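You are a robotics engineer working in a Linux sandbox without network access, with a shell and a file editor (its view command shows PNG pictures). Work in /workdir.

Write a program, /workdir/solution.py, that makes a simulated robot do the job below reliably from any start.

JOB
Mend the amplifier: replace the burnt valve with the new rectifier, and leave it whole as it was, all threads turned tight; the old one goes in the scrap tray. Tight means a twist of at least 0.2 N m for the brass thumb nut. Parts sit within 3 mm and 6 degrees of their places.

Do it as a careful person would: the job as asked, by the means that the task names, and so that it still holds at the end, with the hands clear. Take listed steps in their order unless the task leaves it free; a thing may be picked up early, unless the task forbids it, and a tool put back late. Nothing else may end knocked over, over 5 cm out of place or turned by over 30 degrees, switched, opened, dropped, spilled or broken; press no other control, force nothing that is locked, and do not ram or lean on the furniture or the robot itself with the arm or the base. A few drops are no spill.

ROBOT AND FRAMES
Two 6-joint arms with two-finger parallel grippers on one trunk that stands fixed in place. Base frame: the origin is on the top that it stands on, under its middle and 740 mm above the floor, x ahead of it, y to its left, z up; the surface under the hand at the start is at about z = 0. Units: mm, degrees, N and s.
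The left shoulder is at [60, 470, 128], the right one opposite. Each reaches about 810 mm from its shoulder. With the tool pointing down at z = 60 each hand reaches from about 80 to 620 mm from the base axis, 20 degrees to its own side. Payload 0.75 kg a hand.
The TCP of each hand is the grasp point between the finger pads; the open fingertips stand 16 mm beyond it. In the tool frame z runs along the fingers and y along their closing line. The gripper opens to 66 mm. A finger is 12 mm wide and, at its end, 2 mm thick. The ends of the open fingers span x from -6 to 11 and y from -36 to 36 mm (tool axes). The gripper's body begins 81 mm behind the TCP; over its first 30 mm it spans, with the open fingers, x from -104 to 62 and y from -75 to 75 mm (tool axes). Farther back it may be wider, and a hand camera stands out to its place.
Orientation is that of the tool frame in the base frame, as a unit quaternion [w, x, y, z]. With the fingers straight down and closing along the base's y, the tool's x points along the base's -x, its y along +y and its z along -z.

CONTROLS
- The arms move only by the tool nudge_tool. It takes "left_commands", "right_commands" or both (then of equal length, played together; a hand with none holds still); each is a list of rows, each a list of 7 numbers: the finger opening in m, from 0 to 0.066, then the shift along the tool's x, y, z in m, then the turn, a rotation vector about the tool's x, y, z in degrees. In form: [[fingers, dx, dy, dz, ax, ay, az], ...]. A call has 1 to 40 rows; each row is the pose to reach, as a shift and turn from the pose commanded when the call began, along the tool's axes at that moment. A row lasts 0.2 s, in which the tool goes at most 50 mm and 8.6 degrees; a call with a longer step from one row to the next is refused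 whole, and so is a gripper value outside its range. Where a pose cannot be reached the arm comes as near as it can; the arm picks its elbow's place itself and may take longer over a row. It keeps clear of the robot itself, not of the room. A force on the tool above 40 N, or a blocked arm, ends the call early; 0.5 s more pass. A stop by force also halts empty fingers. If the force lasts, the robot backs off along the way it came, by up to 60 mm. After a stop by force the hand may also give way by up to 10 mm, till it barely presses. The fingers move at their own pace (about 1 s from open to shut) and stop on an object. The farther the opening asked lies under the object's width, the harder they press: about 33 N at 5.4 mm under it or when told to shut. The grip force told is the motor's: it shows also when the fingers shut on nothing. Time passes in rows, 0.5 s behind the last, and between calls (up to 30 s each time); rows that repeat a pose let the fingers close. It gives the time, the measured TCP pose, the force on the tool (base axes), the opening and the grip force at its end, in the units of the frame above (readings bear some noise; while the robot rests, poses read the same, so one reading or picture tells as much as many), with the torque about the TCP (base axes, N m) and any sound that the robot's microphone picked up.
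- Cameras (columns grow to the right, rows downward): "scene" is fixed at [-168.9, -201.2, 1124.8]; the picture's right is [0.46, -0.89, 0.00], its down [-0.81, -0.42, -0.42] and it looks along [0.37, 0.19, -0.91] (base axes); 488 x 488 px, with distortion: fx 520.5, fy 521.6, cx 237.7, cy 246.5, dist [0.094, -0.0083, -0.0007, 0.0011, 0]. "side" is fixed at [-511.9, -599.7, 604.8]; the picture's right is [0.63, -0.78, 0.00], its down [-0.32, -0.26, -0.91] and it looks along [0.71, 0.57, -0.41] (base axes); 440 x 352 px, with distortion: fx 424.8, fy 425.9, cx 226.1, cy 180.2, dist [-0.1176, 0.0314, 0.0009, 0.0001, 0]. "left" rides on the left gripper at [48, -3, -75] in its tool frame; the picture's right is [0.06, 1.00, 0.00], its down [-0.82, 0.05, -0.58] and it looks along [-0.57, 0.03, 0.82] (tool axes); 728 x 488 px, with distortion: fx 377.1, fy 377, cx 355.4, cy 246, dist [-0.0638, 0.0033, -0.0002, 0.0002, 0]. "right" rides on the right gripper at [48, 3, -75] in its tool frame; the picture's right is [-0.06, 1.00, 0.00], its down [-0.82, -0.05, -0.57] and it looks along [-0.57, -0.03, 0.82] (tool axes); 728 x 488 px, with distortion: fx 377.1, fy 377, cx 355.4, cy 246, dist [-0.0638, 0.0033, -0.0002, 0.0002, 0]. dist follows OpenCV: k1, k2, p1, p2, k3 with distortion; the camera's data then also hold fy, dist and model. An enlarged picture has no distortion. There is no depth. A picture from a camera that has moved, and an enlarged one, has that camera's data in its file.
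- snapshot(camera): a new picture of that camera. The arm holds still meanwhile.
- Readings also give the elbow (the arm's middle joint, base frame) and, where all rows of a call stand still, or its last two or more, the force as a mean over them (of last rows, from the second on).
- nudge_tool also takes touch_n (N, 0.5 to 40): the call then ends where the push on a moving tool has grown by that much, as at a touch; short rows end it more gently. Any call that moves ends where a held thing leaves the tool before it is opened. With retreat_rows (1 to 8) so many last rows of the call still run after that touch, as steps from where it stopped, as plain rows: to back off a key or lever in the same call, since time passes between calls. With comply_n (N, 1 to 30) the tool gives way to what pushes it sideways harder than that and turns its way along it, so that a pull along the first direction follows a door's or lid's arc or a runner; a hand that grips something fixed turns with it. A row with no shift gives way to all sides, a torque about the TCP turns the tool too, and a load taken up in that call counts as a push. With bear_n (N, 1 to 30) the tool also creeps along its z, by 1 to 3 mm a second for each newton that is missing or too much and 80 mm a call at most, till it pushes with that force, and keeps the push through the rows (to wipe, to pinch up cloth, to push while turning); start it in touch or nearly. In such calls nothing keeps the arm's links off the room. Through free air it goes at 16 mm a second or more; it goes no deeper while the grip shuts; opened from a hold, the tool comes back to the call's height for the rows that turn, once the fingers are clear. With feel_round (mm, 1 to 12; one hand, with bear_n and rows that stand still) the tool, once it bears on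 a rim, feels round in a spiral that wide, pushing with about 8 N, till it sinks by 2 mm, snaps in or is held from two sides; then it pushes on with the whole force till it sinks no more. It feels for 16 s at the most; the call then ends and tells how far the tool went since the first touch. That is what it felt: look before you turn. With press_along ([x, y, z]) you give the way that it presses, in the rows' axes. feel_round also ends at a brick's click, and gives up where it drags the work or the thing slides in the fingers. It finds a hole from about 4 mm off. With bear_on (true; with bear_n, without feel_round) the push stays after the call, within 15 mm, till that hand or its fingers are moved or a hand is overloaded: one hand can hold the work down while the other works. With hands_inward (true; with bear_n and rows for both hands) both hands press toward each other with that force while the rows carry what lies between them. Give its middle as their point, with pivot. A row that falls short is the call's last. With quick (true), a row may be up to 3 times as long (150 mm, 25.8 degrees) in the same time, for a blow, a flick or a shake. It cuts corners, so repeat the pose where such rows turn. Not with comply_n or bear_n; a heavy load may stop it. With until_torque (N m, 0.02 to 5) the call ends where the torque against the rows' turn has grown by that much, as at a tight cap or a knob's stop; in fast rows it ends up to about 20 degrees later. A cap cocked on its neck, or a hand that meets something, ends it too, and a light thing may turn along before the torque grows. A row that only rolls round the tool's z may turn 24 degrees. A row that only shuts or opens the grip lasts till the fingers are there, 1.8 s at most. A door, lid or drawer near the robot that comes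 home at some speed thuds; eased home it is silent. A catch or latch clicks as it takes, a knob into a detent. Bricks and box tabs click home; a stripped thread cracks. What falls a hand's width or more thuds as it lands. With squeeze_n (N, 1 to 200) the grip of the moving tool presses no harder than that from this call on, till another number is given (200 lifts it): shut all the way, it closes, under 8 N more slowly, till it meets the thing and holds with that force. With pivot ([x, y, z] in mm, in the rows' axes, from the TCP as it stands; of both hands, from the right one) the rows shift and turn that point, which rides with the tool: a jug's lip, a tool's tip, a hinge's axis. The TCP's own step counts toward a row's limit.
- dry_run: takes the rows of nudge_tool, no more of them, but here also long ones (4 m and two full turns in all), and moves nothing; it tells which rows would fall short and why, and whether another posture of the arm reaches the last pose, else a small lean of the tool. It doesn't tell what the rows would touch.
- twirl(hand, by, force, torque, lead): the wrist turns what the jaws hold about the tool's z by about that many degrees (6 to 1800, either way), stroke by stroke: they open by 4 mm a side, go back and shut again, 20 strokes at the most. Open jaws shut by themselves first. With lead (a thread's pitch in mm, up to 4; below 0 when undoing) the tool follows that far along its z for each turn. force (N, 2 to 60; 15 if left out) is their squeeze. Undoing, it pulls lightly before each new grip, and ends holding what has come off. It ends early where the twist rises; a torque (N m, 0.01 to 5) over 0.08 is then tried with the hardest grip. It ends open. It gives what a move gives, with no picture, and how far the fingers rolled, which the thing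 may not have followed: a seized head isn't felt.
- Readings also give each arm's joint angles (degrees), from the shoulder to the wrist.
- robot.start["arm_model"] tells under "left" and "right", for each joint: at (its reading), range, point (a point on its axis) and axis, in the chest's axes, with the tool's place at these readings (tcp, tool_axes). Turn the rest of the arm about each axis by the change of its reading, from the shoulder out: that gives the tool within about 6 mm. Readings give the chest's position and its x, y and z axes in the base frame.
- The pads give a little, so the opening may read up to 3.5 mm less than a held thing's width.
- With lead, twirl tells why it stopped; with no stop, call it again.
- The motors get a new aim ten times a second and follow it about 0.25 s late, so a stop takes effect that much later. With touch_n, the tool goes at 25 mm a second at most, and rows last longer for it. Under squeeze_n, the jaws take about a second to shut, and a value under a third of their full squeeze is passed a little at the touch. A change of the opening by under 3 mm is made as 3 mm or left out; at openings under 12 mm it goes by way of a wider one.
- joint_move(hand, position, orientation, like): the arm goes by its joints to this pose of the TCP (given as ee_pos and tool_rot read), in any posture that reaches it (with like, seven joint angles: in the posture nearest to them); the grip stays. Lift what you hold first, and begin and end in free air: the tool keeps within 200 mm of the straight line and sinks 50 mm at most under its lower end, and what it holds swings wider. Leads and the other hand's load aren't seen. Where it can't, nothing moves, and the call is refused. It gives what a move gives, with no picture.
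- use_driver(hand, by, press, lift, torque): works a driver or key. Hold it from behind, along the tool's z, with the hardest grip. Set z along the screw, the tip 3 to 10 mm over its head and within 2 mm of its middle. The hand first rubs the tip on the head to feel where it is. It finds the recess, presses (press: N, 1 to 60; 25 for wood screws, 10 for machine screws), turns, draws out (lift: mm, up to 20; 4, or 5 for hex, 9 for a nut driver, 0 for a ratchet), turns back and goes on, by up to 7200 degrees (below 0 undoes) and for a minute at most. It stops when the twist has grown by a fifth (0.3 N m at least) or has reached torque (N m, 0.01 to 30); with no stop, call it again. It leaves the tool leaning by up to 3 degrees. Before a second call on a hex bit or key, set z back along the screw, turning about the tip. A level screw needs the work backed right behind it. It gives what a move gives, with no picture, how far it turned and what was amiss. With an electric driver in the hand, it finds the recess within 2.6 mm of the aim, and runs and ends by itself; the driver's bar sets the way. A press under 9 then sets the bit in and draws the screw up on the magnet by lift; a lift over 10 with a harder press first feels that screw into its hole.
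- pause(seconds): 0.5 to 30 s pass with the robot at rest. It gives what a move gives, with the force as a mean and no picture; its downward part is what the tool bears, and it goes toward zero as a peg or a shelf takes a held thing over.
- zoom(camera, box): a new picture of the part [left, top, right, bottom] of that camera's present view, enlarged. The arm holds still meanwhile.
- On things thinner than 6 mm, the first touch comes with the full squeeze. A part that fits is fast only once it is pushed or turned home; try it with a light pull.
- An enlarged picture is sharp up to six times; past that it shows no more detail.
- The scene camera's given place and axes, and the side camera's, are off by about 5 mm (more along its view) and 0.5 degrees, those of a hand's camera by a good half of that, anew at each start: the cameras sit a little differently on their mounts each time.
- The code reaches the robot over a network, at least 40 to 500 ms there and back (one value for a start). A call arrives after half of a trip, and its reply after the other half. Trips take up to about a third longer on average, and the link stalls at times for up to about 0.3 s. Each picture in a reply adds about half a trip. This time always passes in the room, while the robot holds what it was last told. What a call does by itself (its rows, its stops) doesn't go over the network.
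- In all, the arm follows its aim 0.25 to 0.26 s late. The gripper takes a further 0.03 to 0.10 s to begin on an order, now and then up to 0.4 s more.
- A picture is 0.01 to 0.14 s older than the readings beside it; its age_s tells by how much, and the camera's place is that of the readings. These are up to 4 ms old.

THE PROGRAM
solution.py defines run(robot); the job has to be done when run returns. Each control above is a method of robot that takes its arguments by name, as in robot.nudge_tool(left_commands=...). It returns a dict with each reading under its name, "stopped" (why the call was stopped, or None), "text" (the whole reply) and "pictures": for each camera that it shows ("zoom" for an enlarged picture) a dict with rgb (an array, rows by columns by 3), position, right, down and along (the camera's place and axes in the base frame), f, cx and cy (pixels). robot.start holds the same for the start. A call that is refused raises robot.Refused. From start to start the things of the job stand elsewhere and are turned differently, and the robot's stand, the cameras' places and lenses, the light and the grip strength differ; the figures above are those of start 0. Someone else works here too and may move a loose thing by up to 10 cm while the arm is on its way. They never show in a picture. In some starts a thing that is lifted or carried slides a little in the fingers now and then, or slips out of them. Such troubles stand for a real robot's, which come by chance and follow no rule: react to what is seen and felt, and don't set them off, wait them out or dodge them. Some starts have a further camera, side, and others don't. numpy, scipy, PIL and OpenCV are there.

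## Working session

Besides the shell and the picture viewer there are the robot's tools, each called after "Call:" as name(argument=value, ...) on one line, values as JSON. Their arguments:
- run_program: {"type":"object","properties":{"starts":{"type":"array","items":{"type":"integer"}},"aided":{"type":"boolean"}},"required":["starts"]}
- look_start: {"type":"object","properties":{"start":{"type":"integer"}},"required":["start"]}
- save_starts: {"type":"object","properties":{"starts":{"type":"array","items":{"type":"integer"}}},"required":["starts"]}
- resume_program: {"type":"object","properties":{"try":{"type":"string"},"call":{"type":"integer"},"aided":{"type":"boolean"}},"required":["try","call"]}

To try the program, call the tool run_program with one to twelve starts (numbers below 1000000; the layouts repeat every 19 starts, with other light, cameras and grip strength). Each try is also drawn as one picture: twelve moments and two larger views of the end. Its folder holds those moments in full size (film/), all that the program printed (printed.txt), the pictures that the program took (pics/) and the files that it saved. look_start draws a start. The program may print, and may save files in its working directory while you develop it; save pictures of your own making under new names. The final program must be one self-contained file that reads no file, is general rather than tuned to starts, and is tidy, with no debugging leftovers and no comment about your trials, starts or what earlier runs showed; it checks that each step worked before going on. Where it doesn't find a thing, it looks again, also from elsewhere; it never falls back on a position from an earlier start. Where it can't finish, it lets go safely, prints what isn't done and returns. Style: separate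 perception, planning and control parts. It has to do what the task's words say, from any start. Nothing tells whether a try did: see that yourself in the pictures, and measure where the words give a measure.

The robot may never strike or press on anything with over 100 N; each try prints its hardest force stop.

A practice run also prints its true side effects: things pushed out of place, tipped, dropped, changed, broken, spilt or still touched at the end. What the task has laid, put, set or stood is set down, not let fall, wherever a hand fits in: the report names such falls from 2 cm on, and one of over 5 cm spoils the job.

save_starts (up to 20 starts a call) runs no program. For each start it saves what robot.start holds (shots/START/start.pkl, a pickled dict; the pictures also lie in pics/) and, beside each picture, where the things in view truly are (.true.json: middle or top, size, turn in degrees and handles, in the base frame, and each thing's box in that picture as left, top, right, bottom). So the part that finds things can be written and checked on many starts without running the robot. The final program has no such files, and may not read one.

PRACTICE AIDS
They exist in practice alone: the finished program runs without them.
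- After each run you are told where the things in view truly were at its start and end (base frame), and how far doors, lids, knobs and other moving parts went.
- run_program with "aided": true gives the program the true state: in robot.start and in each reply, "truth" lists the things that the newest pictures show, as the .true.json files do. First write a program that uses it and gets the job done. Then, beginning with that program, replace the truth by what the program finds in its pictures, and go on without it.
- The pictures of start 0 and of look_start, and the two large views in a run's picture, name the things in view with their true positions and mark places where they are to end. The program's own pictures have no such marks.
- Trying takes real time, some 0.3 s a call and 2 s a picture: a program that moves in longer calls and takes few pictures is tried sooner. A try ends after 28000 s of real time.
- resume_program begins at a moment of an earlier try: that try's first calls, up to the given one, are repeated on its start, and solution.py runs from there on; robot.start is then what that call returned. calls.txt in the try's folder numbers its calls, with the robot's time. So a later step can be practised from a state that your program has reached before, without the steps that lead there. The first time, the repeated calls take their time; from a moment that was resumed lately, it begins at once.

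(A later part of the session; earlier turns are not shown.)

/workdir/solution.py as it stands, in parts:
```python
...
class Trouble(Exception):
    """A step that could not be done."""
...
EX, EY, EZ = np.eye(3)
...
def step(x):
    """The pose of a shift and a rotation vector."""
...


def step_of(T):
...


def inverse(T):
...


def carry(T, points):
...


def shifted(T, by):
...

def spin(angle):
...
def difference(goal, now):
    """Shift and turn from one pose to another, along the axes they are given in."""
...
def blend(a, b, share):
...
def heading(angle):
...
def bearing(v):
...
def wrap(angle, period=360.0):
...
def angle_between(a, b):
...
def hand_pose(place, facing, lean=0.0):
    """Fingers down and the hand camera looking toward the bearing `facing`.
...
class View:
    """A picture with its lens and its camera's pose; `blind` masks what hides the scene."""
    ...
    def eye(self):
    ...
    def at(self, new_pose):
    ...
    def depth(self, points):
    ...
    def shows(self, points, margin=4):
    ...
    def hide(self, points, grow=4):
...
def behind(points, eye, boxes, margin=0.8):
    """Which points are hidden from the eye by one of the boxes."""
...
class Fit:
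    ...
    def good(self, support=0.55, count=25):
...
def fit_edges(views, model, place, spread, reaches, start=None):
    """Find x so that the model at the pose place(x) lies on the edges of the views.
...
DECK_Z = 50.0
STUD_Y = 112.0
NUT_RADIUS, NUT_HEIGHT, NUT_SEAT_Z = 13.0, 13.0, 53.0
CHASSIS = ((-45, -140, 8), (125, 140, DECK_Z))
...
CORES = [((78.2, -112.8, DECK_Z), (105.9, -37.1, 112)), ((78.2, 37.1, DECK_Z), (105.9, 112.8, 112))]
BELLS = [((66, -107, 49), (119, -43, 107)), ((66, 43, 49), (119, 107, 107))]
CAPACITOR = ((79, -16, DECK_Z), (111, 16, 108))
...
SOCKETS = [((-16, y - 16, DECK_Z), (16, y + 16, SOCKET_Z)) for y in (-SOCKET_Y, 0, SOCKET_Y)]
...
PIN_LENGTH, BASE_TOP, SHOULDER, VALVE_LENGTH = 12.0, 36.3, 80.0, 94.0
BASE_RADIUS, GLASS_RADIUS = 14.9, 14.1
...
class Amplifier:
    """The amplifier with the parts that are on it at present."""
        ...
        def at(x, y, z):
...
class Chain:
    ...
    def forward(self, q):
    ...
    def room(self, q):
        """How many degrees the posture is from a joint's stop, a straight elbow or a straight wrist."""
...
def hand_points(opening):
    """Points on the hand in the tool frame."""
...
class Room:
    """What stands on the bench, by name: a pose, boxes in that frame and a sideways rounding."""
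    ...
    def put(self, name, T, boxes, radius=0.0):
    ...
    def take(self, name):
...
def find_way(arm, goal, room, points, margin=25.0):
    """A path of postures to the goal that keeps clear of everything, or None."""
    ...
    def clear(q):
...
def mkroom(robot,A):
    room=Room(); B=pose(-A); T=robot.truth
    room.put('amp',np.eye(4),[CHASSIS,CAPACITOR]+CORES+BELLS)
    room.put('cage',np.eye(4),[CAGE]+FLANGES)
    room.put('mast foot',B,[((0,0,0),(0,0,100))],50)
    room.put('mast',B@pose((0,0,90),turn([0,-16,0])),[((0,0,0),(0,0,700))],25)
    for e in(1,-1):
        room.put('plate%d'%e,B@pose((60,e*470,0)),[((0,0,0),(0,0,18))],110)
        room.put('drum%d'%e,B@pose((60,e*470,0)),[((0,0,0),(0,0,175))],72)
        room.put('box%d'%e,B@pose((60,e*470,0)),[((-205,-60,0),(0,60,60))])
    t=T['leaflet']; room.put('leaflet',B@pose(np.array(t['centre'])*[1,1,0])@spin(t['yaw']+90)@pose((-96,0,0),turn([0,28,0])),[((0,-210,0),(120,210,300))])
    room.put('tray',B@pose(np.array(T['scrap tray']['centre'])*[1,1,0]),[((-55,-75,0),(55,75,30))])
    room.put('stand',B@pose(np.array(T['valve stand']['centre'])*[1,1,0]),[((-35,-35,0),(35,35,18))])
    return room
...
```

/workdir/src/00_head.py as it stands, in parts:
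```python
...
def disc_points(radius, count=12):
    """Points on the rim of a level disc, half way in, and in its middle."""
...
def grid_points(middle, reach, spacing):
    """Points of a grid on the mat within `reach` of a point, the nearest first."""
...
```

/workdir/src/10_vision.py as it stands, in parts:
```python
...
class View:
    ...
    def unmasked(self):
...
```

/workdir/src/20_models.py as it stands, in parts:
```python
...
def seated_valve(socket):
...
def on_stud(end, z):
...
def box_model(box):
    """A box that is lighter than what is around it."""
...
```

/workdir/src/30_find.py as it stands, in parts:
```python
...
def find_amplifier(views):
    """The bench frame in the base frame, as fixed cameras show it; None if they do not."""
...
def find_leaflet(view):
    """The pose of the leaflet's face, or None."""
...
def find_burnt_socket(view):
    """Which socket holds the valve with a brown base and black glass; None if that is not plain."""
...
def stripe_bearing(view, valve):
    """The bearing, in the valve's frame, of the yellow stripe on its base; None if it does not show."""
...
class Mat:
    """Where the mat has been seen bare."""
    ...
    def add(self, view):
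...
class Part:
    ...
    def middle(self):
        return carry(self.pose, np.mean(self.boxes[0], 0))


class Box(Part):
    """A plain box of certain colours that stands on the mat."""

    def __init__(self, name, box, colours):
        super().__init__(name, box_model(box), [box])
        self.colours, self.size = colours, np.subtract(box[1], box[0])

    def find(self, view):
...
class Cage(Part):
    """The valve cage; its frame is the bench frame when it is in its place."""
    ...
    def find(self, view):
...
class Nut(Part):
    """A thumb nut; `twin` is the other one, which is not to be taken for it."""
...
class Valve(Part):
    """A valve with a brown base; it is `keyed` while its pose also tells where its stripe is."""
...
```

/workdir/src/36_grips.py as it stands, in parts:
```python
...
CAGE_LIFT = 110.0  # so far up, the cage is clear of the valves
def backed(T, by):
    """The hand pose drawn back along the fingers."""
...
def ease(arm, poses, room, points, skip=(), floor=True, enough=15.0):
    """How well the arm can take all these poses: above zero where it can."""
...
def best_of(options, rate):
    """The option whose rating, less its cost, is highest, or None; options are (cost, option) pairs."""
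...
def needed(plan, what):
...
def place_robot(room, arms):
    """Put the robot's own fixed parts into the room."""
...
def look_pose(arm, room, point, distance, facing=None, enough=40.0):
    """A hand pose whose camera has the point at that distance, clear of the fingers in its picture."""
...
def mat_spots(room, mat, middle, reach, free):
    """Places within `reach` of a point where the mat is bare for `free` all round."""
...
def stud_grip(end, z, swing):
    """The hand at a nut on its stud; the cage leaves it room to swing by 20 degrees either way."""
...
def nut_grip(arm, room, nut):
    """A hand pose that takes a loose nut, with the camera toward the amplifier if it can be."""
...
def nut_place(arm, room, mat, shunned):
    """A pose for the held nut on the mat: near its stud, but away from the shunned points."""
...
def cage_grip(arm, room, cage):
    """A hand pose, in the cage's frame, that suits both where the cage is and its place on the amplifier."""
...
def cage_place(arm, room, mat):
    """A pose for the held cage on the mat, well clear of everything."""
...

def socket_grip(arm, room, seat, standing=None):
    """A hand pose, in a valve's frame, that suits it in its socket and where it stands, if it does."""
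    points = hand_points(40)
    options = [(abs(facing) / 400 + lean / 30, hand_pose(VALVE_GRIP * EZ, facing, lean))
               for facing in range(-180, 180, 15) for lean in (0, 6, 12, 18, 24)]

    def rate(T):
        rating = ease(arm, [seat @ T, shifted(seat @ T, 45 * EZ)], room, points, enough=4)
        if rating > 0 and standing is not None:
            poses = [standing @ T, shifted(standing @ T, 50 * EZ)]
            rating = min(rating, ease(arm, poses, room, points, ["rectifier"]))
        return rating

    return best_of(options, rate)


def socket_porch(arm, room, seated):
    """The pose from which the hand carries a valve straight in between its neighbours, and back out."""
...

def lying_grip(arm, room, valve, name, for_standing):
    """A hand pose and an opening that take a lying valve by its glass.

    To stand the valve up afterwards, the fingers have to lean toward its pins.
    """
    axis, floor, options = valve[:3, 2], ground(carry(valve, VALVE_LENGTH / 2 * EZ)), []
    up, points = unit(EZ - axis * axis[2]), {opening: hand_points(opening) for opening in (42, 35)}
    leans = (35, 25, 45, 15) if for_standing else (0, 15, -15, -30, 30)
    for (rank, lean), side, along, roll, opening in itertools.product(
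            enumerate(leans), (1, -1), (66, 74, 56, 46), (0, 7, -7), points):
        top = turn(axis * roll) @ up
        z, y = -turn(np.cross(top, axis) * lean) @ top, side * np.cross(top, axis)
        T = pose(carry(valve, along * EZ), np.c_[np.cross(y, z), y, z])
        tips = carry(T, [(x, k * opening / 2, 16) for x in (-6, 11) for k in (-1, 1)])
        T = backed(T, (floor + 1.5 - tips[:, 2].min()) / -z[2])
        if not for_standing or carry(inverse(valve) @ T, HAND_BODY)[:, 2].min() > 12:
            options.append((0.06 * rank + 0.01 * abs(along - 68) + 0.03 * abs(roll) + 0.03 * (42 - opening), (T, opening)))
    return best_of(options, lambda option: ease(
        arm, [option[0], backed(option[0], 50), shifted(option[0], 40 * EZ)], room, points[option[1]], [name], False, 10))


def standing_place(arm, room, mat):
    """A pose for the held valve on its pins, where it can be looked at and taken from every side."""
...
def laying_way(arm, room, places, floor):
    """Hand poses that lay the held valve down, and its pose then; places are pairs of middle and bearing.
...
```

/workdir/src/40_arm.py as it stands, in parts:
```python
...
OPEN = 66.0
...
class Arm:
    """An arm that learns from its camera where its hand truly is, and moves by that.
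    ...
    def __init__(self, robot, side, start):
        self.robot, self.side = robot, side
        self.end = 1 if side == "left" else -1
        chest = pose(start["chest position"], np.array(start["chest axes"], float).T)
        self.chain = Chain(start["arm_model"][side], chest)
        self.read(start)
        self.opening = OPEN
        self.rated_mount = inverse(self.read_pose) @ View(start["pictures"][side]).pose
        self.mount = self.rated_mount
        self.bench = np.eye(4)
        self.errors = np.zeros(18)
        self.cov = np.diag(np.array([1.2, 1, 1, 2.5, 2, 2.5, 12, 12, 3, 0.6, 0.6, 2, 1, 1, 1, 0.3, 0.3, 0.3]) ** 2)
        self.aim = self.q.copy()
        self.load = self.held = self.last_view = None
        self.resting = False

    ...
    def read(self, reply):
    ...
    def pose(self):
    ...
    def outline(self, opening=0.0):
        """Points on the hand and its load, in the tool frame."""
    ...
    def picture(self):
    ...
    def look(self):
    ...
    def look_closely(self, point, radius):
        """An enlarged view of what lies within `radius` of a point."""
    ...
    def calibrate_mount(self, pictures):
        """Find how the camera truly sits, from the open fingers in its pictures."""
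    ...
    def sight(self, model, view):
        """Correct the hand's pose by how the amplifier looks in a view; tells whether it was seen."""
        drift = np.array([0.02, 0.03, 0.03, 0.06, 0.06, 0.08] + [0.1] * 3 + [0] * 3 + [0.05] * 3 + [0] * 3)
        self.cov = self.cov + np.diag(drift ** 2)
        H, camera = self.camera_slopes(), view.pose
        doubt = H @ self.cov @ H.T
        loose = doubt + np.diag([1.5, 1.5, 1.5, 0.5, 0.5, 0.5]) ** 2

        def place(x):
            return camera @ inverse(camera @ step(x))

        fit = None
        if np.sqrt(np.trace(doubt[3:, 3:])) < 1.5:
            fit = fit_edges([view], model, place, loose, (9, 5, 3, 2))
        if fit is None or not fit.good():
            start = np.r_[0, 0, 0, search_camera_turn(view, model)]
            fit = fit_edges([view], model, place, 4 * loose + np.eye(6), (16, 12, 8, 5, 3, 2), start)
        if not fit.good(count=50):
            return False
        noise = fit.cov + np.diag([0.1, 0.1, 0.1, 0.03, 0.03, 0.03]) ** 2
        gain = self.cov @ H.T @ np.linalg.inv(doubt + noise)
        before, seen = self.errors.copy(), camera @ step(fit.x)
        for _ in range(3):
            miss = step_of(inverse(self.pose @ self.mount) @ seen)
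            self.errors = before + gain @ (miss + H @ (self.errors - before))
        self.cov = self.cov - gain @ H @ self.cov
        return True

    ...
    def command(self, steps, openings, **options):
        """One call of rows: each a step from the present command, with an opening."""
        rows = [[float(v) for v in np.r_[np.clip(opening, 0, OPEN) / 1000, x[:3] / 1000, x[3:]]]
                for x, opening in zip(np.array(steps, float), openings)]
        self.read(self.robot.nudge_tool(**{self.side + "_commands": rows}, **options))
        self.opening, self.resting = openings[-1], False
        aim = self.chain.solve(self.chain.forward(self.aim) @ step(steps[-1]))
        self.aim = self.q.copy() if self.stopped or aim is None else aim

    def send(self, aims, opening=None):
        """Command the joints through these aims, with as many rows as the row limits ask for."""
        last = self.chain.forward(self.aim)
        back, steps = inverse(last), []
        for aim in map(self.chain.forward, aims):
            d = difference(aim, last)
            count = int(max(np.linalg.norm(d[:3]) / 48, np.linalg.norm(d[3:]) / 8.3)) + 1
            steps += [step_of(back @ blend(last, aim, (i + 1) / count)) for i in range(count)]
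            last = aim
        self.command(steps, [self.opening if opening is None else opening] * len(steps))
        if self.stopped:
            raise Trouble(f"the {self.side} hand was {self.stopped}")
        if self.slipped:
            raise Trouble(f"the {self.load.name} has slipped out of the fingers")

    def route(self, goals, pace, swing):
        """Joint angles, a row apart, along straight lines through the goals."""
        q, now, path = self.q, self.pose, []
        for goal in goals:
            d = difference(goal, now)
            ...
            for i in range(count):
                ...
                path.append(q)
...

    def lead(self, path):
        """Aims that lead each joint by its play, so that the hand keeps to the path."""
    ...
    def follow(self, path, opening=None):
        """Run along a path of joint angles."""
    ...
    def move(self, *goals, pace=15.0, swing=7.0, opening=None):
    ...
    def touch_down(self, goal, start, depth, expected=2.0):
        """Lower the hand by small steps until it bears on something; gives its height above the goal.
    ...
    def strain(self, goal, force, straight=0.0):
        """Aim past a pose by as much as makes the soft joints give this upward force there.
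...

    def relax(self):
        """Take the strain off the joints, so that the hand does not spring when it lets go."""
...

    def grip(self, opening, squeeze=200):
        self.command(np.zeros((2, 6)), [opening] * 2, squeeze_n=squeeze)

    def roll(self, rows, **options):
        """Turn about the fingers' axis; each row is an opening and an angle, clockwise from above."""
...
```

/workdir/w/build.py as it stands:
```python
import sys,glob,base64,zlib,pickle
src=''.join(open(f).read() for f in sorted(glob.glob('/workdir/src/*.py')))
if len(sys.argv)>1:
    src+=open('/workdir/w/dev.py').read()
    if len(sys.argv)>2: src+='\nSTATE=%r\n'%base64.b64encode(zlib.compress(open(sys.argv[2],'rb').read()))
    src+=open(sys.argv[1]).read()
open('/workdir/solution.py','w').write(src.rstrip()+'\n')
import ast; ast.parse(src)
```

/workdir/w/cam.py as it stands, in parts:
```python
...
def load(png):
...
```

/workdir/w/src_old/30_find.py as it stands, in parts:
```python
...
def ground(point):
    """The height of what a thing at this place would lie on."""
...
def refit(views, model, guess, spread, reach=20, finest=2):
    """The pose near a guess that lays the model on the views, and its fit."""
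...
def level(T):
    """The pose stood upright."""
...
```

```bash
cd /workdir; python3 - <<'E'
s=open('/workdir/src/40_arm.py').read()
a=s.index('    def send('); b=s.index('    def route(')
s=s[:a]+'''    def send(self, aims, opening=None):
        """Command the joints through these aims, with as many rows as the row limits ask for."""
        poses = [self.chain.forward(self.aim)]
        for aim in map(self.chain.forward, aims):
            last, d = poses[-1], difference(aim, poses[-1])
            count = int(max(np.linalg.norm(d[:3]) / 48, np.linalg.norm(d[3:]) / 8.3)) + 1
            poses += [blend(last, aim, (i + 1) / count) for i in range(count)]
        for first in range(0, len(poses) - 1, 40):
            steps = [step_of(inverse(poses[first]) @ T) for T in poses[first + 1:first + 41]]
            self.command(steps, [self.opening if opening is None else opening] * len(steps))
            if self.stopped:
                raise Trouble(f"the {self.side} hand was {self.stopped}")

'''+s[b:]
s=s.replace('''        self.read(self.robot.nudge_tool(**{self.side + "_commands": rows}, **options))
''','''        try:
            self.read(self.robot.nudge_tool(**{self.side + "_commands": rows}, **options))
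        except self.robot.Refused as refusal:
            raise Trouble(f"a move was refused: {refusal}") from refusal
''')
s=s.replace('''        self.aim = self.q.copy() if self.stopped or aim is None else aim
''','''        self.aim = self.q.copy() if self.stopped or aim is None else aim
        if self.slipped:
            raise Trouble(f"the {self.load.name} has slipped out of the fingers")
''')
a=s.index('    def relax('); b=s.index('    def grip(')
s=s[:a]+'''    def tug(self, by):
        """Try to lift the hand; gives how far it has risen."""
        before = self.place[2]
        self.send(self.lead(self.route([shifted(self.pose, by * EZ)], 5.0, 3.0))[0])
        return self.place[2] - before

    def relax(self):
        """Take the strain off the joints, so that the hand does not spring when it lets go."""
        self.send([self.q] * 2)

'''+s[b:]
open('/workdir/src/40_arm.py','w').write(s)
s=open('/workdir/src/30_find.py').read()
s=s.replace('''    def __init__(self, name, box, colours):
        super().__init__(name, box_model(box), [box])
''','''    def __init__(self, name, box, colours, walls=None):
        super().__init__(name, box_model(box), walls or [box])
''')
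s=s.replace('''        return carry(self.pose, np.mean(self.boxes[0], 0))
''','''        return carry(self.pose, (self.points.min(0) + self.points.max(0)) / 2)
''')
open('/workdir/src/30_find.py','w').write(s)
E
cat > src/50_bench.py <<'E'


# ======================================================================================
# Control: skills that all steps share
# ======================================================================================

REST = (230.0, 440.0, 350.0)  # where the left hand waits, in the base frame; the right one is opposite


class Workbench:
    """Both arms and what they know of the bench."""

    def __init__(self, robot):
        self.robot = robot
        self.left, self.right = self.arms = [Arm(robot, side, robot.start) for side in ("left", "right")]
        self.amplifier, self.room, self.mat = Amplifier(), Room(), Mat()
        self.searches = 0

    def other(self, arm):
        return self.right if arm is self.left else self.left

    def note(self, part, T):
        part.pose, part.lost = T, False
        self.room.put(part.name, T, part.boxes, part.radius)

    # ---- getting about

    def travel(self, arm, goal, opening=None):
        other = self.other(arm)
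        if not other.resting:
            self.room.put("other hand", other.pose, [((-104, -75, -200), (62, 75, 16))])
        way = find_way(arm, goal, self.room, arm.outline(opening))
        self.room.take("other hand")
        arm.follow(needed(way, f"clear way for the {arm.side} arm"), opening)

    def rest(self, arm):
        if not arm.resting:
            self.travel(arm, inverse(arm.bench) @ hand_pose(np.multiply(REST, (1, arm.end, 1)), 0))
            arm.resting = True

    def alone(self, arm):
        """Send the other arm out of this one's way."""
        self.rest(self.other(arm))
        return arm

    # ---- looking

    def sight(self, arm, must=False):
        """A new view; where the amplifier shows in it, the hand's pose is corrected by that."""
        view, other = arm.look(), self.other(arm)
        if other.load is not None:
            view.hide(carry(other.pose @ other.held, other.load.points))
        if not arm.sight(self.amplifier, view) and must:
            raise Trouble(f"the {arm.side} camera does not make out the amplifier")
        return view.at(arm.pose @ arm.mount)

    def look_at(self, arm, point, distance, facing=None, must=False):
        goal = needed(look_pose(arm, self.room, point, distance, facing), "place to look from")
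        self.travel(arm, goal, OPEN if arm.load is None else None)
        return self.sight(arm, must)

    def spot(self, part, view):
        """Bring a part's pose up to date by a view; False if the view does not show it."""
        T = part.find(view)
        if T is not None:
            self.note(part, T)
        part.lost = T is None
        return T is not None

    def search(self, arm, part, middle=None):
        """Look for a part, first where it was last and then ever farther around."""
        spots = grid_points(part.middle if middle is None else middle, 420, 60.0)
        spots[:, 2] = [ground(spot) + 10 for spot in spots]
        swing, self.searches = (0, 50, -50)[self.searches % 3], self.searches + 1
        looks = 0
        while len(spots) and looks < 14:
            done = np.arange(len(spots)) == 0
            with contextlib.suppress(Trouble):
                view = self.look_at(arm, spots[0], 330, bearing(spots[0] - arm.shoulder) + swing)
                self.mat.add(view)
                if self.spot(part, view):
                    self.searches = 0
                    return
                shown = view.shows(spots[:, None] + disc_points(40)).all(1) & (view.depth(spots) < 500)
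                done |= shown & ~behind(spots, view.eye, self.amplifier(view.eye)[1])
                looks += 1
            spots = spots[~done]
        raise Trouble(f"the {part.name} is nowhere to be seen")

    def check_hold(self, arm, view, closely=None):
        """Find how the part sits in the fingers now; `closely` is a point of it to enlarge."""
        part, hand, spread = arm.load, arm.pose, [4, 1, 4, 1.5, 8, 1.5]
        slides = [np.zeros(6)] + [sign * size * np.eye(6)[axis] for sign in (-1, 1)
                                  for axis, size in ((0, 6), (2, 7), (4, 12))]

        def fitted(view, start, reaches):
            return fit_edges([view.unmasked()], part.model, lambda x: hand @ step(x) @ arm.held, spread, reaches, start)

        fits = [fitted(view, slide, (20, 12, 8, 5, 3, 2)) for slide in slides]
        fit = max(fits, key=lambda f: f.support + 0.05 * (f is fits[0]))
        if not fit.good(0.4):
            return False
        arm.held = step(fit.x) @ arm.held
        if closely is not None:
            fit = fitted(arm.look_closely(carry(hand @ arm.held, closely[0]), closely[1]), None, (12, 8, 5, 4))
            if fit.good(0.4):
                arm.held = step(fit.x) @ arm.held
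        return True

    # ---- taking and setting down

    def approach(self, arm, part, plan, back):
        """Bring the open hand before a part and see it there; gives the hand's pose for the grip.

        `plan` gives a grip and an opening for the part's pose.  It is asked anew if the part has moved.
        """
        for _ in range(4):
            just_seen = part.lost
            if part.lost:
                self.search(arm, part)
            before, (grip, opening) = part.pose, plan()
            self.travel(arm, backed(grip, back), opening)
            if self.spot(part, self.sight(arm)) or just_seen:
                part.lost = False
                moved = part.pose @ inverse(before) @ grip
                if np.linalg.norm(difference(moved, grip)) < 14:
                    return moved
        raise Trouble(f"the {part.name} does not stay where it was seen")

    def close_in(self, arm, grip, back, within=0.8):
        arm.settle(backed(grip, back), within=within)
        arm.move(grip, pace=6.0)

    def grasp(self, arm, part, gently=False):
        held = inverse(arm.pose) @ part.pose
        if gently:
            arm.grip(0, 8)
        arm.grip(0)
        if abs(arm.width - part.width) > 5:
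            part.lost = True
            raise Trouble(f"the fingers have missed the {part.name}")
        arm.load, arm.held = part, shifted(held, -carry(held, part.points.mean(0))[1] * EY)
        self.room.take(part.name)

    def let_go(self, arm, opening, T=None):
        """Open the fingers without a jerk; T is the part's pose, if it is not the one it was held in."""
        part = arm.load
        arm.relax()
        arm.grip(0, 3)
        self.note(part, arm.pose @ arm.held if T is None else T)
        arm.load = None
        arm.grip(min(part.width + 8, opening))
        if opening > arm.opening + 3:
            arm.grip(opening)

    def set_down(self, arm, place, opening, back):
        """Stand the held part on the mat, draw the hand back and see that the part is there."""
        part = arm.load
        self.travel(arm, shifted(place @ inverse(arm.held), 28 * EZ))
        self.check_hold(arm, self.sight(arm))
        goal = place @ inverse(arm.held)
        arm.settle(shifted(goal, 12 * EZ), within=2.0, twist=3.0)
        if arm.touch_down(goal, 6, 10) > 7:
            self.room.put(f"something at {np.round(place[:2, 3])}", pose(place[:3, 3] * [1, 1, 0]), [STAND])
            raise Trouble(f"something lies where the {part.name} was to go")
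        self.let_go(arm, opening, shifted(place, (arm.place - goal[:3, 3]) * [1, 1, 0]))
        arm.move(backed(arm.pose, back), pace=12.0)
        if not self.spot(part, self.sight(arm)):
            raise Trouble(f"the {part.name} is not where it was set down")

    def lay_down(self, arm, places, floor):
        """Lay the held valve on its side, at one of the places."""
        self.travel(arm, shifted(needed(laying_way(arm, self.room, places, floor), "place to lay it")[0][0], 40 * EZ))
        self.check_hold(arm, self.sight(arm))
        way, valve = needed(laying_way(arm, self.room, places, floor), "place to lay it")
        self.travel(arm, shifted(way[0], 15 * EZ))
        arm.move(shifted(way[0], 2 * EZ), pace=5.0)
        arm.grip(0, 8)
        arm.send(arm.lead(arm.route(way + [way[-1]], 4.0, 3.0))[0])
        self.let_go(arm, 44, valve)
        arm.move(shifted(arm.pose, 70 * EZ))

    # ---- mishaps

    def recover(self):
        """See what the hands still hold, and lift them off whatever they touch."""
        reply = self.robot.pause(seconds=1.0)
        for arm in self.arms:
            arm.read(reply)
            if arm.resting:
                continue
            if arm.slipped:
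                arm.load.pose, arm.load.lost = arm.pose @ arm.held, True
                arm.load = None
            with contextlib.suppress(Trouble):
                arm.relax()
                arm.grip(min(max(arm.width, 24) + 10, OPEN) if arm.load is None else 0)
                arm.move(shifted(arm.pose, 35 * EZ), pace=8.0)

    def persist(self, action, tries=5):
        """Do a step, and take it up again after a mishap."""
        for left in reversed(range(tries)):
            try:
                return action()
            except Trouble:
                self.recover()
                if not left:
                    raise
E
cat > src/60_job.py <<'E'


# ======================================================================================
# Control: the repair
# ======================================================================================

SHUT, LOOSE = 19.0, 31.0  # openings for the strokes on a nut
STROKE, STROKE_LEAD = 30.0, 0.079  # a stroke's angle, and how far it moves the nut along its thread
TIGHT = 0.33


def stroke(way, shut=SHUT):
    """The rows of one stroke on a nut: clockwise for way 1, back for -1."""
    half, whole = way * STROKE / 2, way * STROKE
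    return [(shut, 0), (shut, half), (shut, whole), (shut, whole), (LOOSE, whole), (LOOSE, half), (LOOSE, 0)]


class Repair(Workbench):
    """The steps of the job.  Each can be called again after a mishap, and goes on from where it got to."""

    def __init__(self, robot):
        super().__init__(robot)
        self.nuts = {1: Nut("left thumb nut"), -1: Nut("right thumb nut")}
        self.nuts[1].twin, self.nuts[-1].twin = self.nuts[-1], self.nuts[1]
        self.cage, self.burnt, self.rectifier = Cage(), Valve("burnt valve", True), Valve("rectifier", False)
        self.tray, self.stand = Box("scrap tray", TRAY, [RED], TRAY_WALLS), Box("stand", STAND, [WOOD, BROWN])
        self.socket = None

    def steps(self):
        return [("find the amplifier", self.find_bench),
                ("look over the bench", self.survey),
                ("take the left thumb nut off", lambda: self.take_nut_off(self.left)),
                ("take the right thumb nut off", lambda: self.take_nut_off(self.right)),
                ("take the cage off", self.take_cage_off),
                ("put the burnt valve in the scrap tray", self.scrap_burnt_valve),
                ("put the new rectifier in", self.put_rectifier_in),
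                ("put the cage back", self.put_cage_on),
                ("screw the right thumb nut tight", lambda: self.put_nut_on(self.right)),
                ("screw the left thumb nut tight", lambda: self.put_nut_on(self.left))]

    # ---- the first look round

    def find_bench(self):
        place_robot(self.room, self.arms)
        self.room.put("unseen", np.eye(4), [((100, -600, 0), (600, 700, 265))])
        for arm in self.arms:
            self.rest(arm)
        fixed = [name for name in ("scene", "side") if name in self.robot.start["pictures"]]
        bench = find_amplifier([View(self.robot.start["pictures"][name]) for name in fixed])
        if bench is None:
            bench = find_amplifier([View(self.robot.snapshot(camera=name)["pictures"][name]) for name in fixed])
        for arm in self.arms:
            arm.bench = needed(bench, "amplifier")
        place_robot(self.room, self.arms)
        self.room.put("unseen", np.eye(4), [((150, -700, 0), (400, 700, 280)), ((-60, -400, 0), (150, 400, 160))])
        self.room.put("chassis", np.eye(4), [CHASSIS, CAPACITOR] + CORES + BELLS + SOCKETS)
        self.note(self.cage, np.eye(4))
        self.note_valves()
        for end, nut in self.nuts.items():
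            self.note(nut, on_stud(end, NUT_SEAT_Z))
            self.room.put(f"stud {end}", on_stud(end, 0), [((0, 0, DECK_Z), (0, 0, STUD_TOP))], 3)

    def note_valves(self):
        self.room.put("valves", np.eye(4), [carry(seated_valve(socket), self.burnt.boxes[0])
                                            for socket in self.amplifier.valves], BASE_RADIUS)

    def calibrate(self, arm):
        """Learn how the hand's camera sits and where the hand truly is, by two looks at the amplifier."""
        self.travel(arm, needed(look_pose(arm, self.room, (30, 60 * arm.end, 60), 330), "place to look from"), OPEN)
        if not arm.calibrate_mount([self.robot.start["pictures"][arm.side], arm.picture()]):
            raise Trouble(f"the {arm.side} camera does not make out its fingers")
        return self.sight(arm, True)

    def survey(self):
        right = self.alone(self.right)
        views = [self.calibrate(right), self.look_at(right, (100, -280, 0), 380, 20),
                 self.look_at(right, (-120, -200, 0), 380)]
        self.gather(views, [self.tray])
        left = self.alone(self.left)
        views = [self.calibrate(left), self.look_at(left, (-100, 130, 0), 380),
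                 self.look_at(left, (-40, 300, 0), 380, -90), self.look_at(left, (120, 230, 0), 380, -20)]
        self.gather(views, [self.stand, self.rectifier])
        place_robot(self.room, self.arms)
        leaflet = find_leaflet(views[-1])
        self.room.take("unseen")
        self.room.put("leaflet", pose((140, 250, 0)) @ LEAFLET_LEAN if leaflet is None else leaflet, [LEAFLET])
        for arm, part in ((self.left, self.rectifier), (self.right, self.tray)):
            if part.lost:
                self.search(self.alone(arm), part, (50, 250 * arm.end, 0))

    def gather(self, views, parts):
        for view in views:
            self.mat.add(view)
        for part in parts:
            any(self.spot(part, view) for view in reversed(views))

    # ---- the thumb nuts

    def nut_height(self, arm, nut):
        """How high the nut sits on its stud; the hand has to be over it."""
        self.sight(arm, True)
        view = arm.look_closely(nut.pose[:3, 3] + NUT_HEIGHT * EZ, 22)
        T, fit = refit([view], nut_model, nut.pose, [1.5, 1.5, 4, 0, 0, 0], 30, 5)
        if not fit.good(0.4) or np.linalg.norm(T[:2, 3] - on_stud(arm.end, 0)[:2, 3]) > 5:
            nut.lost = True
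            raise Trouble(f"the {nut.name} is not on its stud")
        self.note(nut, on_stud(arm.end, T[2, 3]))
        return T[2, 3]

    def reach_nut(self, arm, nut, swing):
        """Put the open fingers round the nut on its stud; gives the nut's height."""
        self.travel(arm, stud_grip(arm.end, 95, 0), 44)
        self.sight(arm, True)
        arm.move(stud_grip(arm.end, 76, swing))
        z = np.clip(self.nut_height(arm, nut), NUT_SEAT_Z, STUD_TOP)
        arm.grip(36)
        self.close_in(arm, stud_grip(arm.end, z, swing), 16)
        return z

    def line_up(self, arm, goal):
        d = difference(goal, arm.pose)
        if np.linalg.norm(d[:2]) > 1.8 or abs(d[2]) > 2.5 or abs(d[5]) > 3:
            arm.settle(goal, within=1.0, twist=2.0)

    def unscrew(self, arm, nut):
        z = self.reach_nut(arm, nut, -STROKE / 2)
        for batch in range(26):
            self.line_up(arm, stud_grip(arm.end, min(z, THREAD_TOP), -STROKE / 2))
            if z > THREAD_TOP + 0.1 and self.lift_nut(arm, nut):
                return
            arm.roll(stroke(-1, SHUT if batch else 0) * 5)
            z += 5 * STROKE_LEAD
        raise Trouble(f"the {nut.name} does not come off")

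    def lift_nut(self, arm, nut):
        """Lift the nut off its stud; False if the thread still holds it."""
        nut.pose = on_stud(arm.end, THREAD_TOP)
        self.grasp(arm, nut)
        if arm.tug(14) < 7:
            self.let_go(arm, LOOSE, nut.pose)
            return False
        self.amplifier.nuts.pop(arm.end, None)
        arm.move(shifted(arm.pose, 20 * EZ))
        return True

    def take_nut(self, arm, nut):
        grip = self.approach(arm, nut, lambda: (needed(nut_grip(arm, self.room, nut), "grip for the nut"), 44), 55)
        arm.move(backed(grip, 20), opening=40)
        self.close_in(arm, grip, 18)
        self.grasp(arm, nut)
        arm.move(shifted(arm.pose, 30 * EZ), pace=10.0)

    def take_nut_off(self, arm):
        nut = self.nuts[self.alone(arm).end]
        if arm.load is None and nut.lost:
            self.search(arm, nut)
            if not ground(nut.middle):
                self.amplifier.nuts.pop(arm.end, None)
                return
        if arm.load is None:
            self.unscrew(arm, nut) if self.at_stud(arm, nut) else self.take_nut(arm, nut)
        self.amplifier.nuts.pop(arm.end, None)
        place = nut_place(arm, self.room, self.mat, [self.rectifier.middle, self.tray.middle])
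        self.set_down(arm, needed(place, "place for the nut"), 44, 55)

    @staticmethod
    def at_stud(arm, nut):
        return np.linalg.norm(nut.pose[:2, 3] - on_stud(arm.end, 0)[:2, 3]) < 6

    def start_nut(self, arm, nut):
        """Set the held nut on its stud and give it a first stroke."""
        def over(z):
            T = stud_grip(arm.end, z, STROKE / 2) @ arm.held
            return pose(on_stud(arm.end, z)[:3, 3], level(T)[:3, :3]) @ inverse(arm.held)

        self.travel(arm, over(88))
        self.check_hold(arm, self.sight(arm, True), (NUT_HEIGHT * EZ, 22))
        if angle_between(arm.held[:3, 2], -EZ) < 4:
            arm.held = pose(arm.held[:3, 3], hand_pose((0, 0, 0), 0)[:3, :3].T)
        arm.move(over(69), pace=6.0)
        self.sight(arm, True)
        for dx, dy in ((0, 0), (1.2, 0), (0, 1.2), (-1.2, 0), (0, -1.2)):
            arm.settle(shifted(over(67), (dx, dy, 0)), arm.held[:3, 3], twist=2.0)
            if arm.touch_down(shifted(over(THREAD_TOP), (dx, dy, 0)), 4.5, 6, 1.5) < 1.8:
                break
            arm.relax()
            arm.move(over(68), pace=4.0)
        self.let_go(arm, LOOSE, on_stud(arm.end, THREAD_TOP))
        self.amplifier.nuts[arm.end] = THREAD_TOP

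    def screw_down(self, arm, nut):
        """Run the nut down its thread by quick strokes, until it is nearly home."""
        self.line_up(arm, stud_grip(arm.end, nut.pose[2, 3], STROKE / 2))
        z = self.nut_height(arm, nut)
        for _ in range(8):
            batches = int(min((z - NUT_SEAT_Z - 0.5) / (5 * STROKE_LEAD), 5))
            if batches < 1:
                return
            for batch in range(batches):
                self.line_up(arm, stud_grip(arm.end, min(z, THREAD_TOP) - 5 * STROKE_LEAD * batch, STROKE / 2))
                arm.roll(stroke(1) * 5, until_torque=0.25)
                if arm.stopped:
                    arm.grip(LOOSE)
                    break
            self.line_up(arm, stud_grip(arm.end, z - 5 * STROKE_LEAD * batches, STROKE / 2))
            before, z = z, self.nut_height(arm, nut)
            if before - z < 0.7 and z > THREAD_TOP - 1 and self.lift_nut(arm, nut):
                raise Trouble(f"the thread has not taken the {nut.name}")

    def wrench(self, arm, opening, pace, torque):
        """One slow clockwise stroke; True if it has met that twist."""
        self.line_up(arm, stud_grip(arm.end, NUT_SEAT_Z + 0.5, STROKE / 2))
        arm.roll([(opening, 0)] * 2)
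        arm.roll([(opening, a) for a in np.r_[np.arange(pace, STROKE + 0.1, pace), STROKE]], until_torque=torque)
        met = bool(arm.stopped) and "torque" in arm.stopped
        arm.relax() if met else None
        arm.roll([(LOOSE, 0)] * 2)
        back = bearing(-stud_grip(arm.end, 0, STROKE / 2)[:3, 0]) - bearing(-arm.pose[:3, 0])
        arm.roll([(LOOSE, -wrap(back) / 2), (LOOSE, -wrap(back))])
        return met

    def tighten(self, arm, nut):
        """Turn the nut until it meets the flange, then tight; the fingers may slip before they reach TIGHT."""
        for _ in range(30):
            if self.wrench(arm, SHUT, 7.5, 0.15) and self.nut_height(arm, nut) < NUT_SEAT_Z + 1.5:
                if any(self.wrench(arm, 0, 2.5, torque) for torque in (TIGHT, TIGHT, TIGHT, 0.27, 0.24)):
                    return
        raise Trouble(f"the {nut.name} does not come tight")

    def put_nut_on(self, arm):
        nut = self.nuts[self.alone(arm).end]
        if arm.load is None and nut.lost:
            self.search(arm, nut)
        if arm.load is None and self.at_stud(arm, nut):
            self.amplifier.nuts[arm.end] = self.reach_nut(arm, nut, STROKE / 2)
        else:
            self.amplifier.nuts.pop(arm.end, None)
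            if arm.load is None:
                self.take_nut(arm, nut)
            self.start_nut(arm, nut)
        self.screw_down(arm, nut)
        self.tighten(arm, nut)
        self.amplifier.nuts[arm.end] = NUT_SEAT_Z
        arm.grip(40)
        arm.move(shifted(arm.pose, 35 * EZ), pace=10.0)

    # ---- the cage

    def take_cage(self):
        arm, cage = self.right, self.cage
        if cage.lost or not self.spot(cage, self.look_at(arm, cage.middle, 280, 90 + bearing(cage.pose[:3, 0]))):
            self.search(arm, cage)
        grip = self.approach(arm, cage, lambda: (
            cage.pose @ needed(cage_grip(arm, self.room, cage), "grip for the cage"), OPEN), 45)
        self.close_in(arm, grip, 36, 0.6)
        arm.settle(grip, within=0.8)
        self.grasp(arm, cage)
        self.amplifier.cage = None

    def lift_cage(self):
        """Lift the held cage straight up: off the valves, or off the mat."""
        arm = self.right
        now = arm.pose @ arm.held
        if np.linalg.norm(now[:2, 3]) < 40 and now[2, 3] < CAGE_LIFT - 5:
            arm.move(shifted(arm.pose, 18 * EZ), pace=4.0)
            arm.move(shifted(inverse(arm.held), (now[0, 3], now[1, 3], CAGE_LIFT)), pace=10.0)
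        elif now[2, 3] < 20 - DECK_Z:
            arm.move(shifted(arm.pose, 30 * EZ), pace=10.0)

    def take_cage_off(self):
        arm, cage = self.alone(self.right), self.cage
        if arm.load is None and cage.lost:
            self.search(arm, cage)
        if arm.load is None:
            if np.linalg.norm(cage.middle[:2]) > 120 and not ground(cage.middle):
                return
            self.take_cage()
        self.lift_cage()
        self.set_down(arm, needed(cage_place(arm, self.room, self.mat), "place for the cage"), OPEN, 50)

    def watch_cage(self):
        """Let the left camera tell where the held cage truly is; gives how far off it was thought to be."""
        left, right = self.left, self.right
        guess = right.pose @ right.held
        whole = self.sight(left, True)
        whole = left.last_view.at(whole.pose)
        T, _ = refit([whole], cage_model, guess, [5, 5, 4, 3, 1.5, 1.5], 20)
        close = left.look_closely(carry(T, (0, STUD_Y - 10, DECK_Z)), 45)
        T, fit = refit([whole, close], cage_model, T, [2, 2, 1.5, 1, 0.5, 0.5], 12)
        if not fit.good(0.5, 100):
            raise Trouble("the left camera does not make out the cage")
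        right.held = inverse(right.pose) @ T
        return np.linalg.norm(difference(T, guess)[:2])

    def lower_cage(self):
        """Lower the held cage over the valves, until its flanges lie on the deck."""
        arm = self.right

        def settle(z, dx=0.0, dy=0.0, within=0.4):
            arm.settle(shifted(inverse(arm.held), (dx, dy, z)), carry(arm.held, DECK_Z * EZ), within, 0.3)

        self.check_hold(arm, self.sight(arm))
        self.watch_cage()
        settle(CAGE_LIFT, within=1.5)
        arm.move(shifted(inverse(arm.held), 20 * EZ), pace=8.0)
        for dx, dy in ((0, 0), (0, 0), (0, 2), (0, -2), (2, 0), (-2, 0)):
            for _ in range(3):
                settle(18, dx, dy)
                if self.watch_cage() < 0.8:
                    break
            settle(17, dx, dy)
            if arm.touch_down(shifted(inverse(arm.held), (dx, dy, 0)), 12, 7) < 3:
                return
            arm.relax()
            arm.move(shifted(inverse(arm.held), 20 * EZ), pace=5.0)
        raise Trouble("the cage does not go over its studs")

    def put_cage_on(self):
        arm, cage = self.right, self.cage
        if arm.load is None:
            self.alone(arm)
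            self.take_cage()
        self.lift_cage()
        self.check_hold(arm, self.sight(arm))
        self.room.put("room for the cage", np.eye(4), [((-85, -135, 0), (85, 135, 450))])
        watch = look_pose(self.left, self.room, (0, STUD_Y, 90), 300, -55, 60)
        self.room.take("room for the cage")
        self.travel(self.left, needed(watch, "place to watch the cage from"), OPEN)
        self.sight(self.left, True)
        self.travel(arm, shifted(inverse(arm.held), (CAGE_LIFT + 3) * EZ))
        self.lower_cage()
        self.let_go(arm, OPEN, np.eye(4))
        arm.move(backed(arm.pose, 50), pace=12.0)
        self.rest(self.left)
        self.amplifier.cage = np.eye(4)
        self.travel(arm, needed(look_pose(arm, self.room, (0, -60, 70), 280, 70), "place to look from"))
        self.check_cage(arm)

    def check_cage(self, arm):
        """See that the cage lies flat in its place, and note how it sits on its studs."""
        self.sight(arm)
        view, bare = arm.last_view.at(arm.pose @ arm.mount), Amplifier()
        bare.cage, bare.nuts = None, {}
        whole = view.at(view.pose)
        view.hide(self.cage.points, 8)
        if not arm.sight(bare, view) or not self.spot(self.cage, whole.at(arm.pose @ arm.mount)):
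            self.amplifier.cage = None
            raise Trouble("the cage is not seen in its place")
        ends = [(0, end * STUD_Y, DECK_Z) for end in (-1, 1)]
        if abs(carry(self.cage.pose, ends) - ends).max() > 3.5:
            self.amplifier.cage = None
            raise Trouble("the cage does not lie flat in its place")
        self.amplifier.cage = shifted(level(self.cage.pose), -self.cage.pose[2, 3] * EZ)

    # ---- the valves

    @property
    def seat(self):
        return seated_valve(self.socket)

    def in_socket(self, valve):
        return valve.upright and np.linalg.norm(valve.pose[:3, 3] - self.seat[:3, 3]) < 9

    def take_standing(self, arm, valve):
        """Take an upright valve from above, with the grip that will suit it in the socket."""
        def plan():
            grip = socket_grip(arm, self.room, self.seat, valve)
            return valve.pose @ needed(grip, f"grip for the {valve.name}"), 42

        grip = self.approach(arm, valve, plan, 50)
        if not valve.upright or not (valve.keyed or valve.burnt):
            raise Trouble(f"the {valve.name} has been moved")
        self.close_in(arm, grip, 42)
        arm.settle(grip, within=0.5)
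        self.grasp(arm, valve, gently=True)

    def take_lying(self, arm, valve, for_standing):
        def plan():
            grip = lying_grip(arm, self.room, valve, for_standing) if for_standing else None
            return needed(grip or lying_grip(arm, self.room, valve, False), f"grip for the {valve.name}")

        grip = self.approach(arm, valve, plan, 50)
        self.close_in(arm, grip, 28)
        self.grasp(arm, valve)
        arm.move(shifted(arm.pose, 40 * EZ), pace=10.0)
        self.check_hold(arm, arm.look())

    def pull_out(self, arm):
        start = arm.pose
        for force in range(8, 40, 2):
            rise = arm.place[2] - start[2, 3]
            if rise > PIN_LENGTH + 2:
                arm.relax()
                arm.move(shifted(start, 32 * EZ), pace=10.0)
                return
            arm.strain(shifted(start, rise * EZ), force, 0.6)
        self.let_go(arm, 36, self.seat)
        raise Trouble("the burnt valve does not come out")

    def scrap_burnt_valve(self):
        arm, valve, tray = self.alone(self.right), self.burnt, self.tray
        if self.socket is None:
            view = self.look_at(arm, (0, 0, 90), 240, 0, True)
            self.socket = needed(find_burnt_socket(view), "burnt valve")
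            self.note(valve, self.seat)
            self.amplifier.valves.remove(self.socket)
            self.note_valves()
        if arm.load is None:
            if valve.lost:
                self.search(arm, valve)
            if self.in_tray(valve):
                return
            plugged = self.in_socket(valve)
            self.take_standing(arm, valve) if valve.upright else self.take_lying(arm, valve, False)
            if plugged:
                self.pull_out(arm)
                arm.move(needed(socket_porch(arm, self.room, self.seat @ inverse(arm.held)), "way out"))
        if tray.lost or not self.spot(tray, self.look_at(arm, tray.middle, 300)):
            self.search(arm, tray)
        self.lay_down(arm, [(tray.middle, bearing(tray.pose[:3, 1]) + half) for half in (0, 180)], TRAY_FLOOR)
        view = self.sight(arm)
        if not self.spot(valve, view) or not self.spot(tray, view) or not self.in_tray(valve):
            raise Trouble("the burnt valve is not seen in the scrap tray")

    def in_tray(self, valve):
        x, y, z = carry(inverse(self.tray.pose), valve.middle)
        return abs(x) < 42 and abs(y) < 62 and z < 28

    def find_stripe(self, arm, valve):
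        """Look at a standing valve from several sides, until its stripe shows."""
        place, points = valve.pose[:3, 3], hand_points(OPEN)
        for swing in (0, 120, -120, 60, -60, 180):
            facing = bearing(place - arm.shoulder) + swing
            goal = hand_pose(place + 125 * EZ - 50 * heading(facing), facing)
            if ease(arm, [goal], self.room, points) < 0.3:
                continue
            self.travel(arm, goal, OPEN)
            if not self.spot(valve, self.sight(arm)) or not valve.upright:
                raise Trouble("the rectifier does not stand where it was set down")
            view = arm.look_closely(carry(valve.pose, 40 * EZ), 50)
            T, _ = refit([view], valve_model, level(valve.pose), [2, 2, 2, 0, 0, 0], 12, 3)
            stripe = stripe_bearing(view, T)
            if stripe is not None:
                self.note(valve, T @ spin(stripe + 180))
                valve.keyed = True
                return
        raise Trouble("the rectifier's stripe is not seen")

    def plug_in(self, arm):
        """Carry the held rectifier over its socket, find the holes with its pins and push it home."""
        def seated(dx=0.0, dy=0.0, twist=0.0):
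            return shifted(self.seat, (dx, dy, 0)) @ spin(twist) @ inverse(arm.held)

        def height():
            return (arm.pose @ arm.held)[2, 3] - self.seat[2, 3]

        if np.linalg.norm((arm.pose @ arm.held - self.seat)[:2, 3]) > 10:
            self.travel(arm, needed(socket_porch(arm, self.room, seated()), "way to the socket"))
            self.check_hold(arm, self.sight(arm))
        arm.move(shifted(seated(), 28 * EZ), pace=12.0)
        for offset in ((0, 0, 0), (0, 0, 0), (0, 0, 7), (0, 0, -7), (1.2, 0, 0), (-1.2, 0, 0), (0, 1.2, 0), (0, -1.2, 0)):
            arm.settle(shifted(seated(*offset), 20 * EZ), arm.held[:3, 3], 0.8)
            self.check_hold(arm, self.sight(arm, True), (45 * EZ, 45))
            arm.settle(shifted(seated(*offset), 17 * EZ), arm.held[:3, 3])
            arm.touch_down(seated(*offset), 13, -6, 12)
            for force in range(9, 37, 3):
                arm.strain(shifted(seated(*offset), (height() - 1) * EZ), -force)
                if height() < 3 or (force >= 15 and height() > 10.5):
                    break
            if height() < 3:
                arm.strain(seated(*offset), -force - 3)
                return
            arm.relax()
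            arm.move(shifted(arm.pose, (22 - height()) * EZ), pace=5.0)
        self.rectifier.keyed = False
        raise Trouble("the rectifier does not go into its socket")

    def put_rectifier_in(self):
        valve = self.rectifier
        for _ in range(14):
            arm = next((arm for arm in self.arms if arm.load is valve), None)
            if arm is None:
                arm = self.alone(min(self.arms, key=lambda arm: np.linalg.norm(valve.middle - arm.shoulder + 60 * EY)))
                if valve.lost:
                    self.search(arm, valve)
                elif self.in_socket(valve) and valve.pose[2, 3] < self.seat[2, 3] + 3.5:
                    self.amplifier.valves.add(self.socket)
                    self.room.take(valve.name)
                    return self.note_valves()
                elif not valve.upright:
                    self.take_lying(arm, valve, True)
                elif not valve.keyed:
                    self.find_stripe(arm, valve)
                else:
                    self.take_standing(arm, valve)
                    arm.move(shifted(arm.pose, 25 * EZ), pace=10.0)
            elif valve.keyed:
                self.plug_in(arm)
                self.let_go(arm, 36)
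                arm.move(shifted(arm.pose, 50 * EZ), pace=10.0)
                self.spot(valve, self.look_at(arm, self.seat[:3, 3] + 30 * EZ, 200, -20, True))
            else:
                self.stand_up(arm)
        raise Trouble("the rectifier is not in its socket")

    def stand_up(self, arm):
        """Stand the held rectifier on its pins; if this grip does not allow it, lay it where another will."""
        place = standing_place(arm, self.room, self.mat)
        if place is not None:
            return self.set_down(arm, place, 60, 70)
        spots = mat_spots(self.room, self.mat, arm.shoulder, 450, 70)
        spots = sorted(spots, key=lambda spot: abs(np.linalg.norm((spot - arm.shoulder)[:2]) - 350))[:12]
        self.lay_down(arm, [(spot, bearing(arm.shoulder - spot) + swing) for swing in (0, 45, -45) for spot in spots], 0.0)
        self.spot(self.rectifier, self.sight(arm))

    # ---- the end

    def leave(self):
        """Put down whatever a hand still holds, and take the hands clear."""
        for arm in self.arms:
            with contextlib.suppress(Trouble):
                if arm.load is self.cage:
                    self.take_cage_off()
                elif isinstance(arm.load, Nut):
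                    self.take_nut_off(arm)
                elif arm.load is not None:
                    arm.load.keyed = False
                    self.stand_up(arm)
            with contextlib.suppress(Trouble):
                self.rest(arm)


def run(robot):
    repair = Repair(robot)
    steps = repair.steps()
    for number, (_, action) in enumerate(steps):
        try:
            repair.persist(action)
        except Trouble as trouble:
            print(f"Stopped: {trouble}. Not done: {'; '.join(name for name, _ in steps[number:])}.")
            break
    repair.leave()
E
python3 - <<'E'
s=open('/workdir/src/36_grips.py').read()
s=s.replace('''def socket_grip(arm, room, seat, standing=None):
    """A hand pose, in a valve's frame, that suits it in its socket and where it stands, if it does."""''','''def socket_grip(arm, room, seat, valve):
    """A hand pose, in an upright valve's frame, that suits both where it stands and its socket."""''')
s=s.replace('''        rating = ease(arm, [seat @ T, shifted(seat @ T, 45 * EZ)], room, points, enough=4)
        if rating > 0 and standing is not None:
            poses = [standing @ T, shifted(standing @ T, 50 * EZ)]
            rating = min(rating, ease(arm, poses, room, points, ["rectifier"]))
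        return rating

    return best_of(options, rate)
''','''        poses = [shifted(place @ T, z * EZ) for place in (seat, valve.pose) for z in (0, 50)]
        return ease(arm, poses, room, points, [valve.name], enough=4)

    return best_of(options, rate)
''')
s=s.replace('''def lying_grip(arm, room, valve, name, for_standing):''','''def lying_grip(arm, room, part, for_standing):''')
s=s.replace('''    axis, floor, options = valve[:3, 2], ground(carry(valve, VALVE_LENGTH / 2 * EZ)), []''','''    valve, axis, floor, options = part.pose, part.pose[:3, 2], ground(part.middle), []''')
s=s.replace('''room, points[option[1]], [name], False, 10))''','''room, points[option[1]],
        [part.name], False, 10))''')
open('/workdir/src/36_grips.py','w').write(s)
E
python3 w/build.py; python3 -m pyflakes solution.py 2>&1 | head; wc -l solution.py
```

```text
python3.13: No module named pyflakes
2260 solution.py
```

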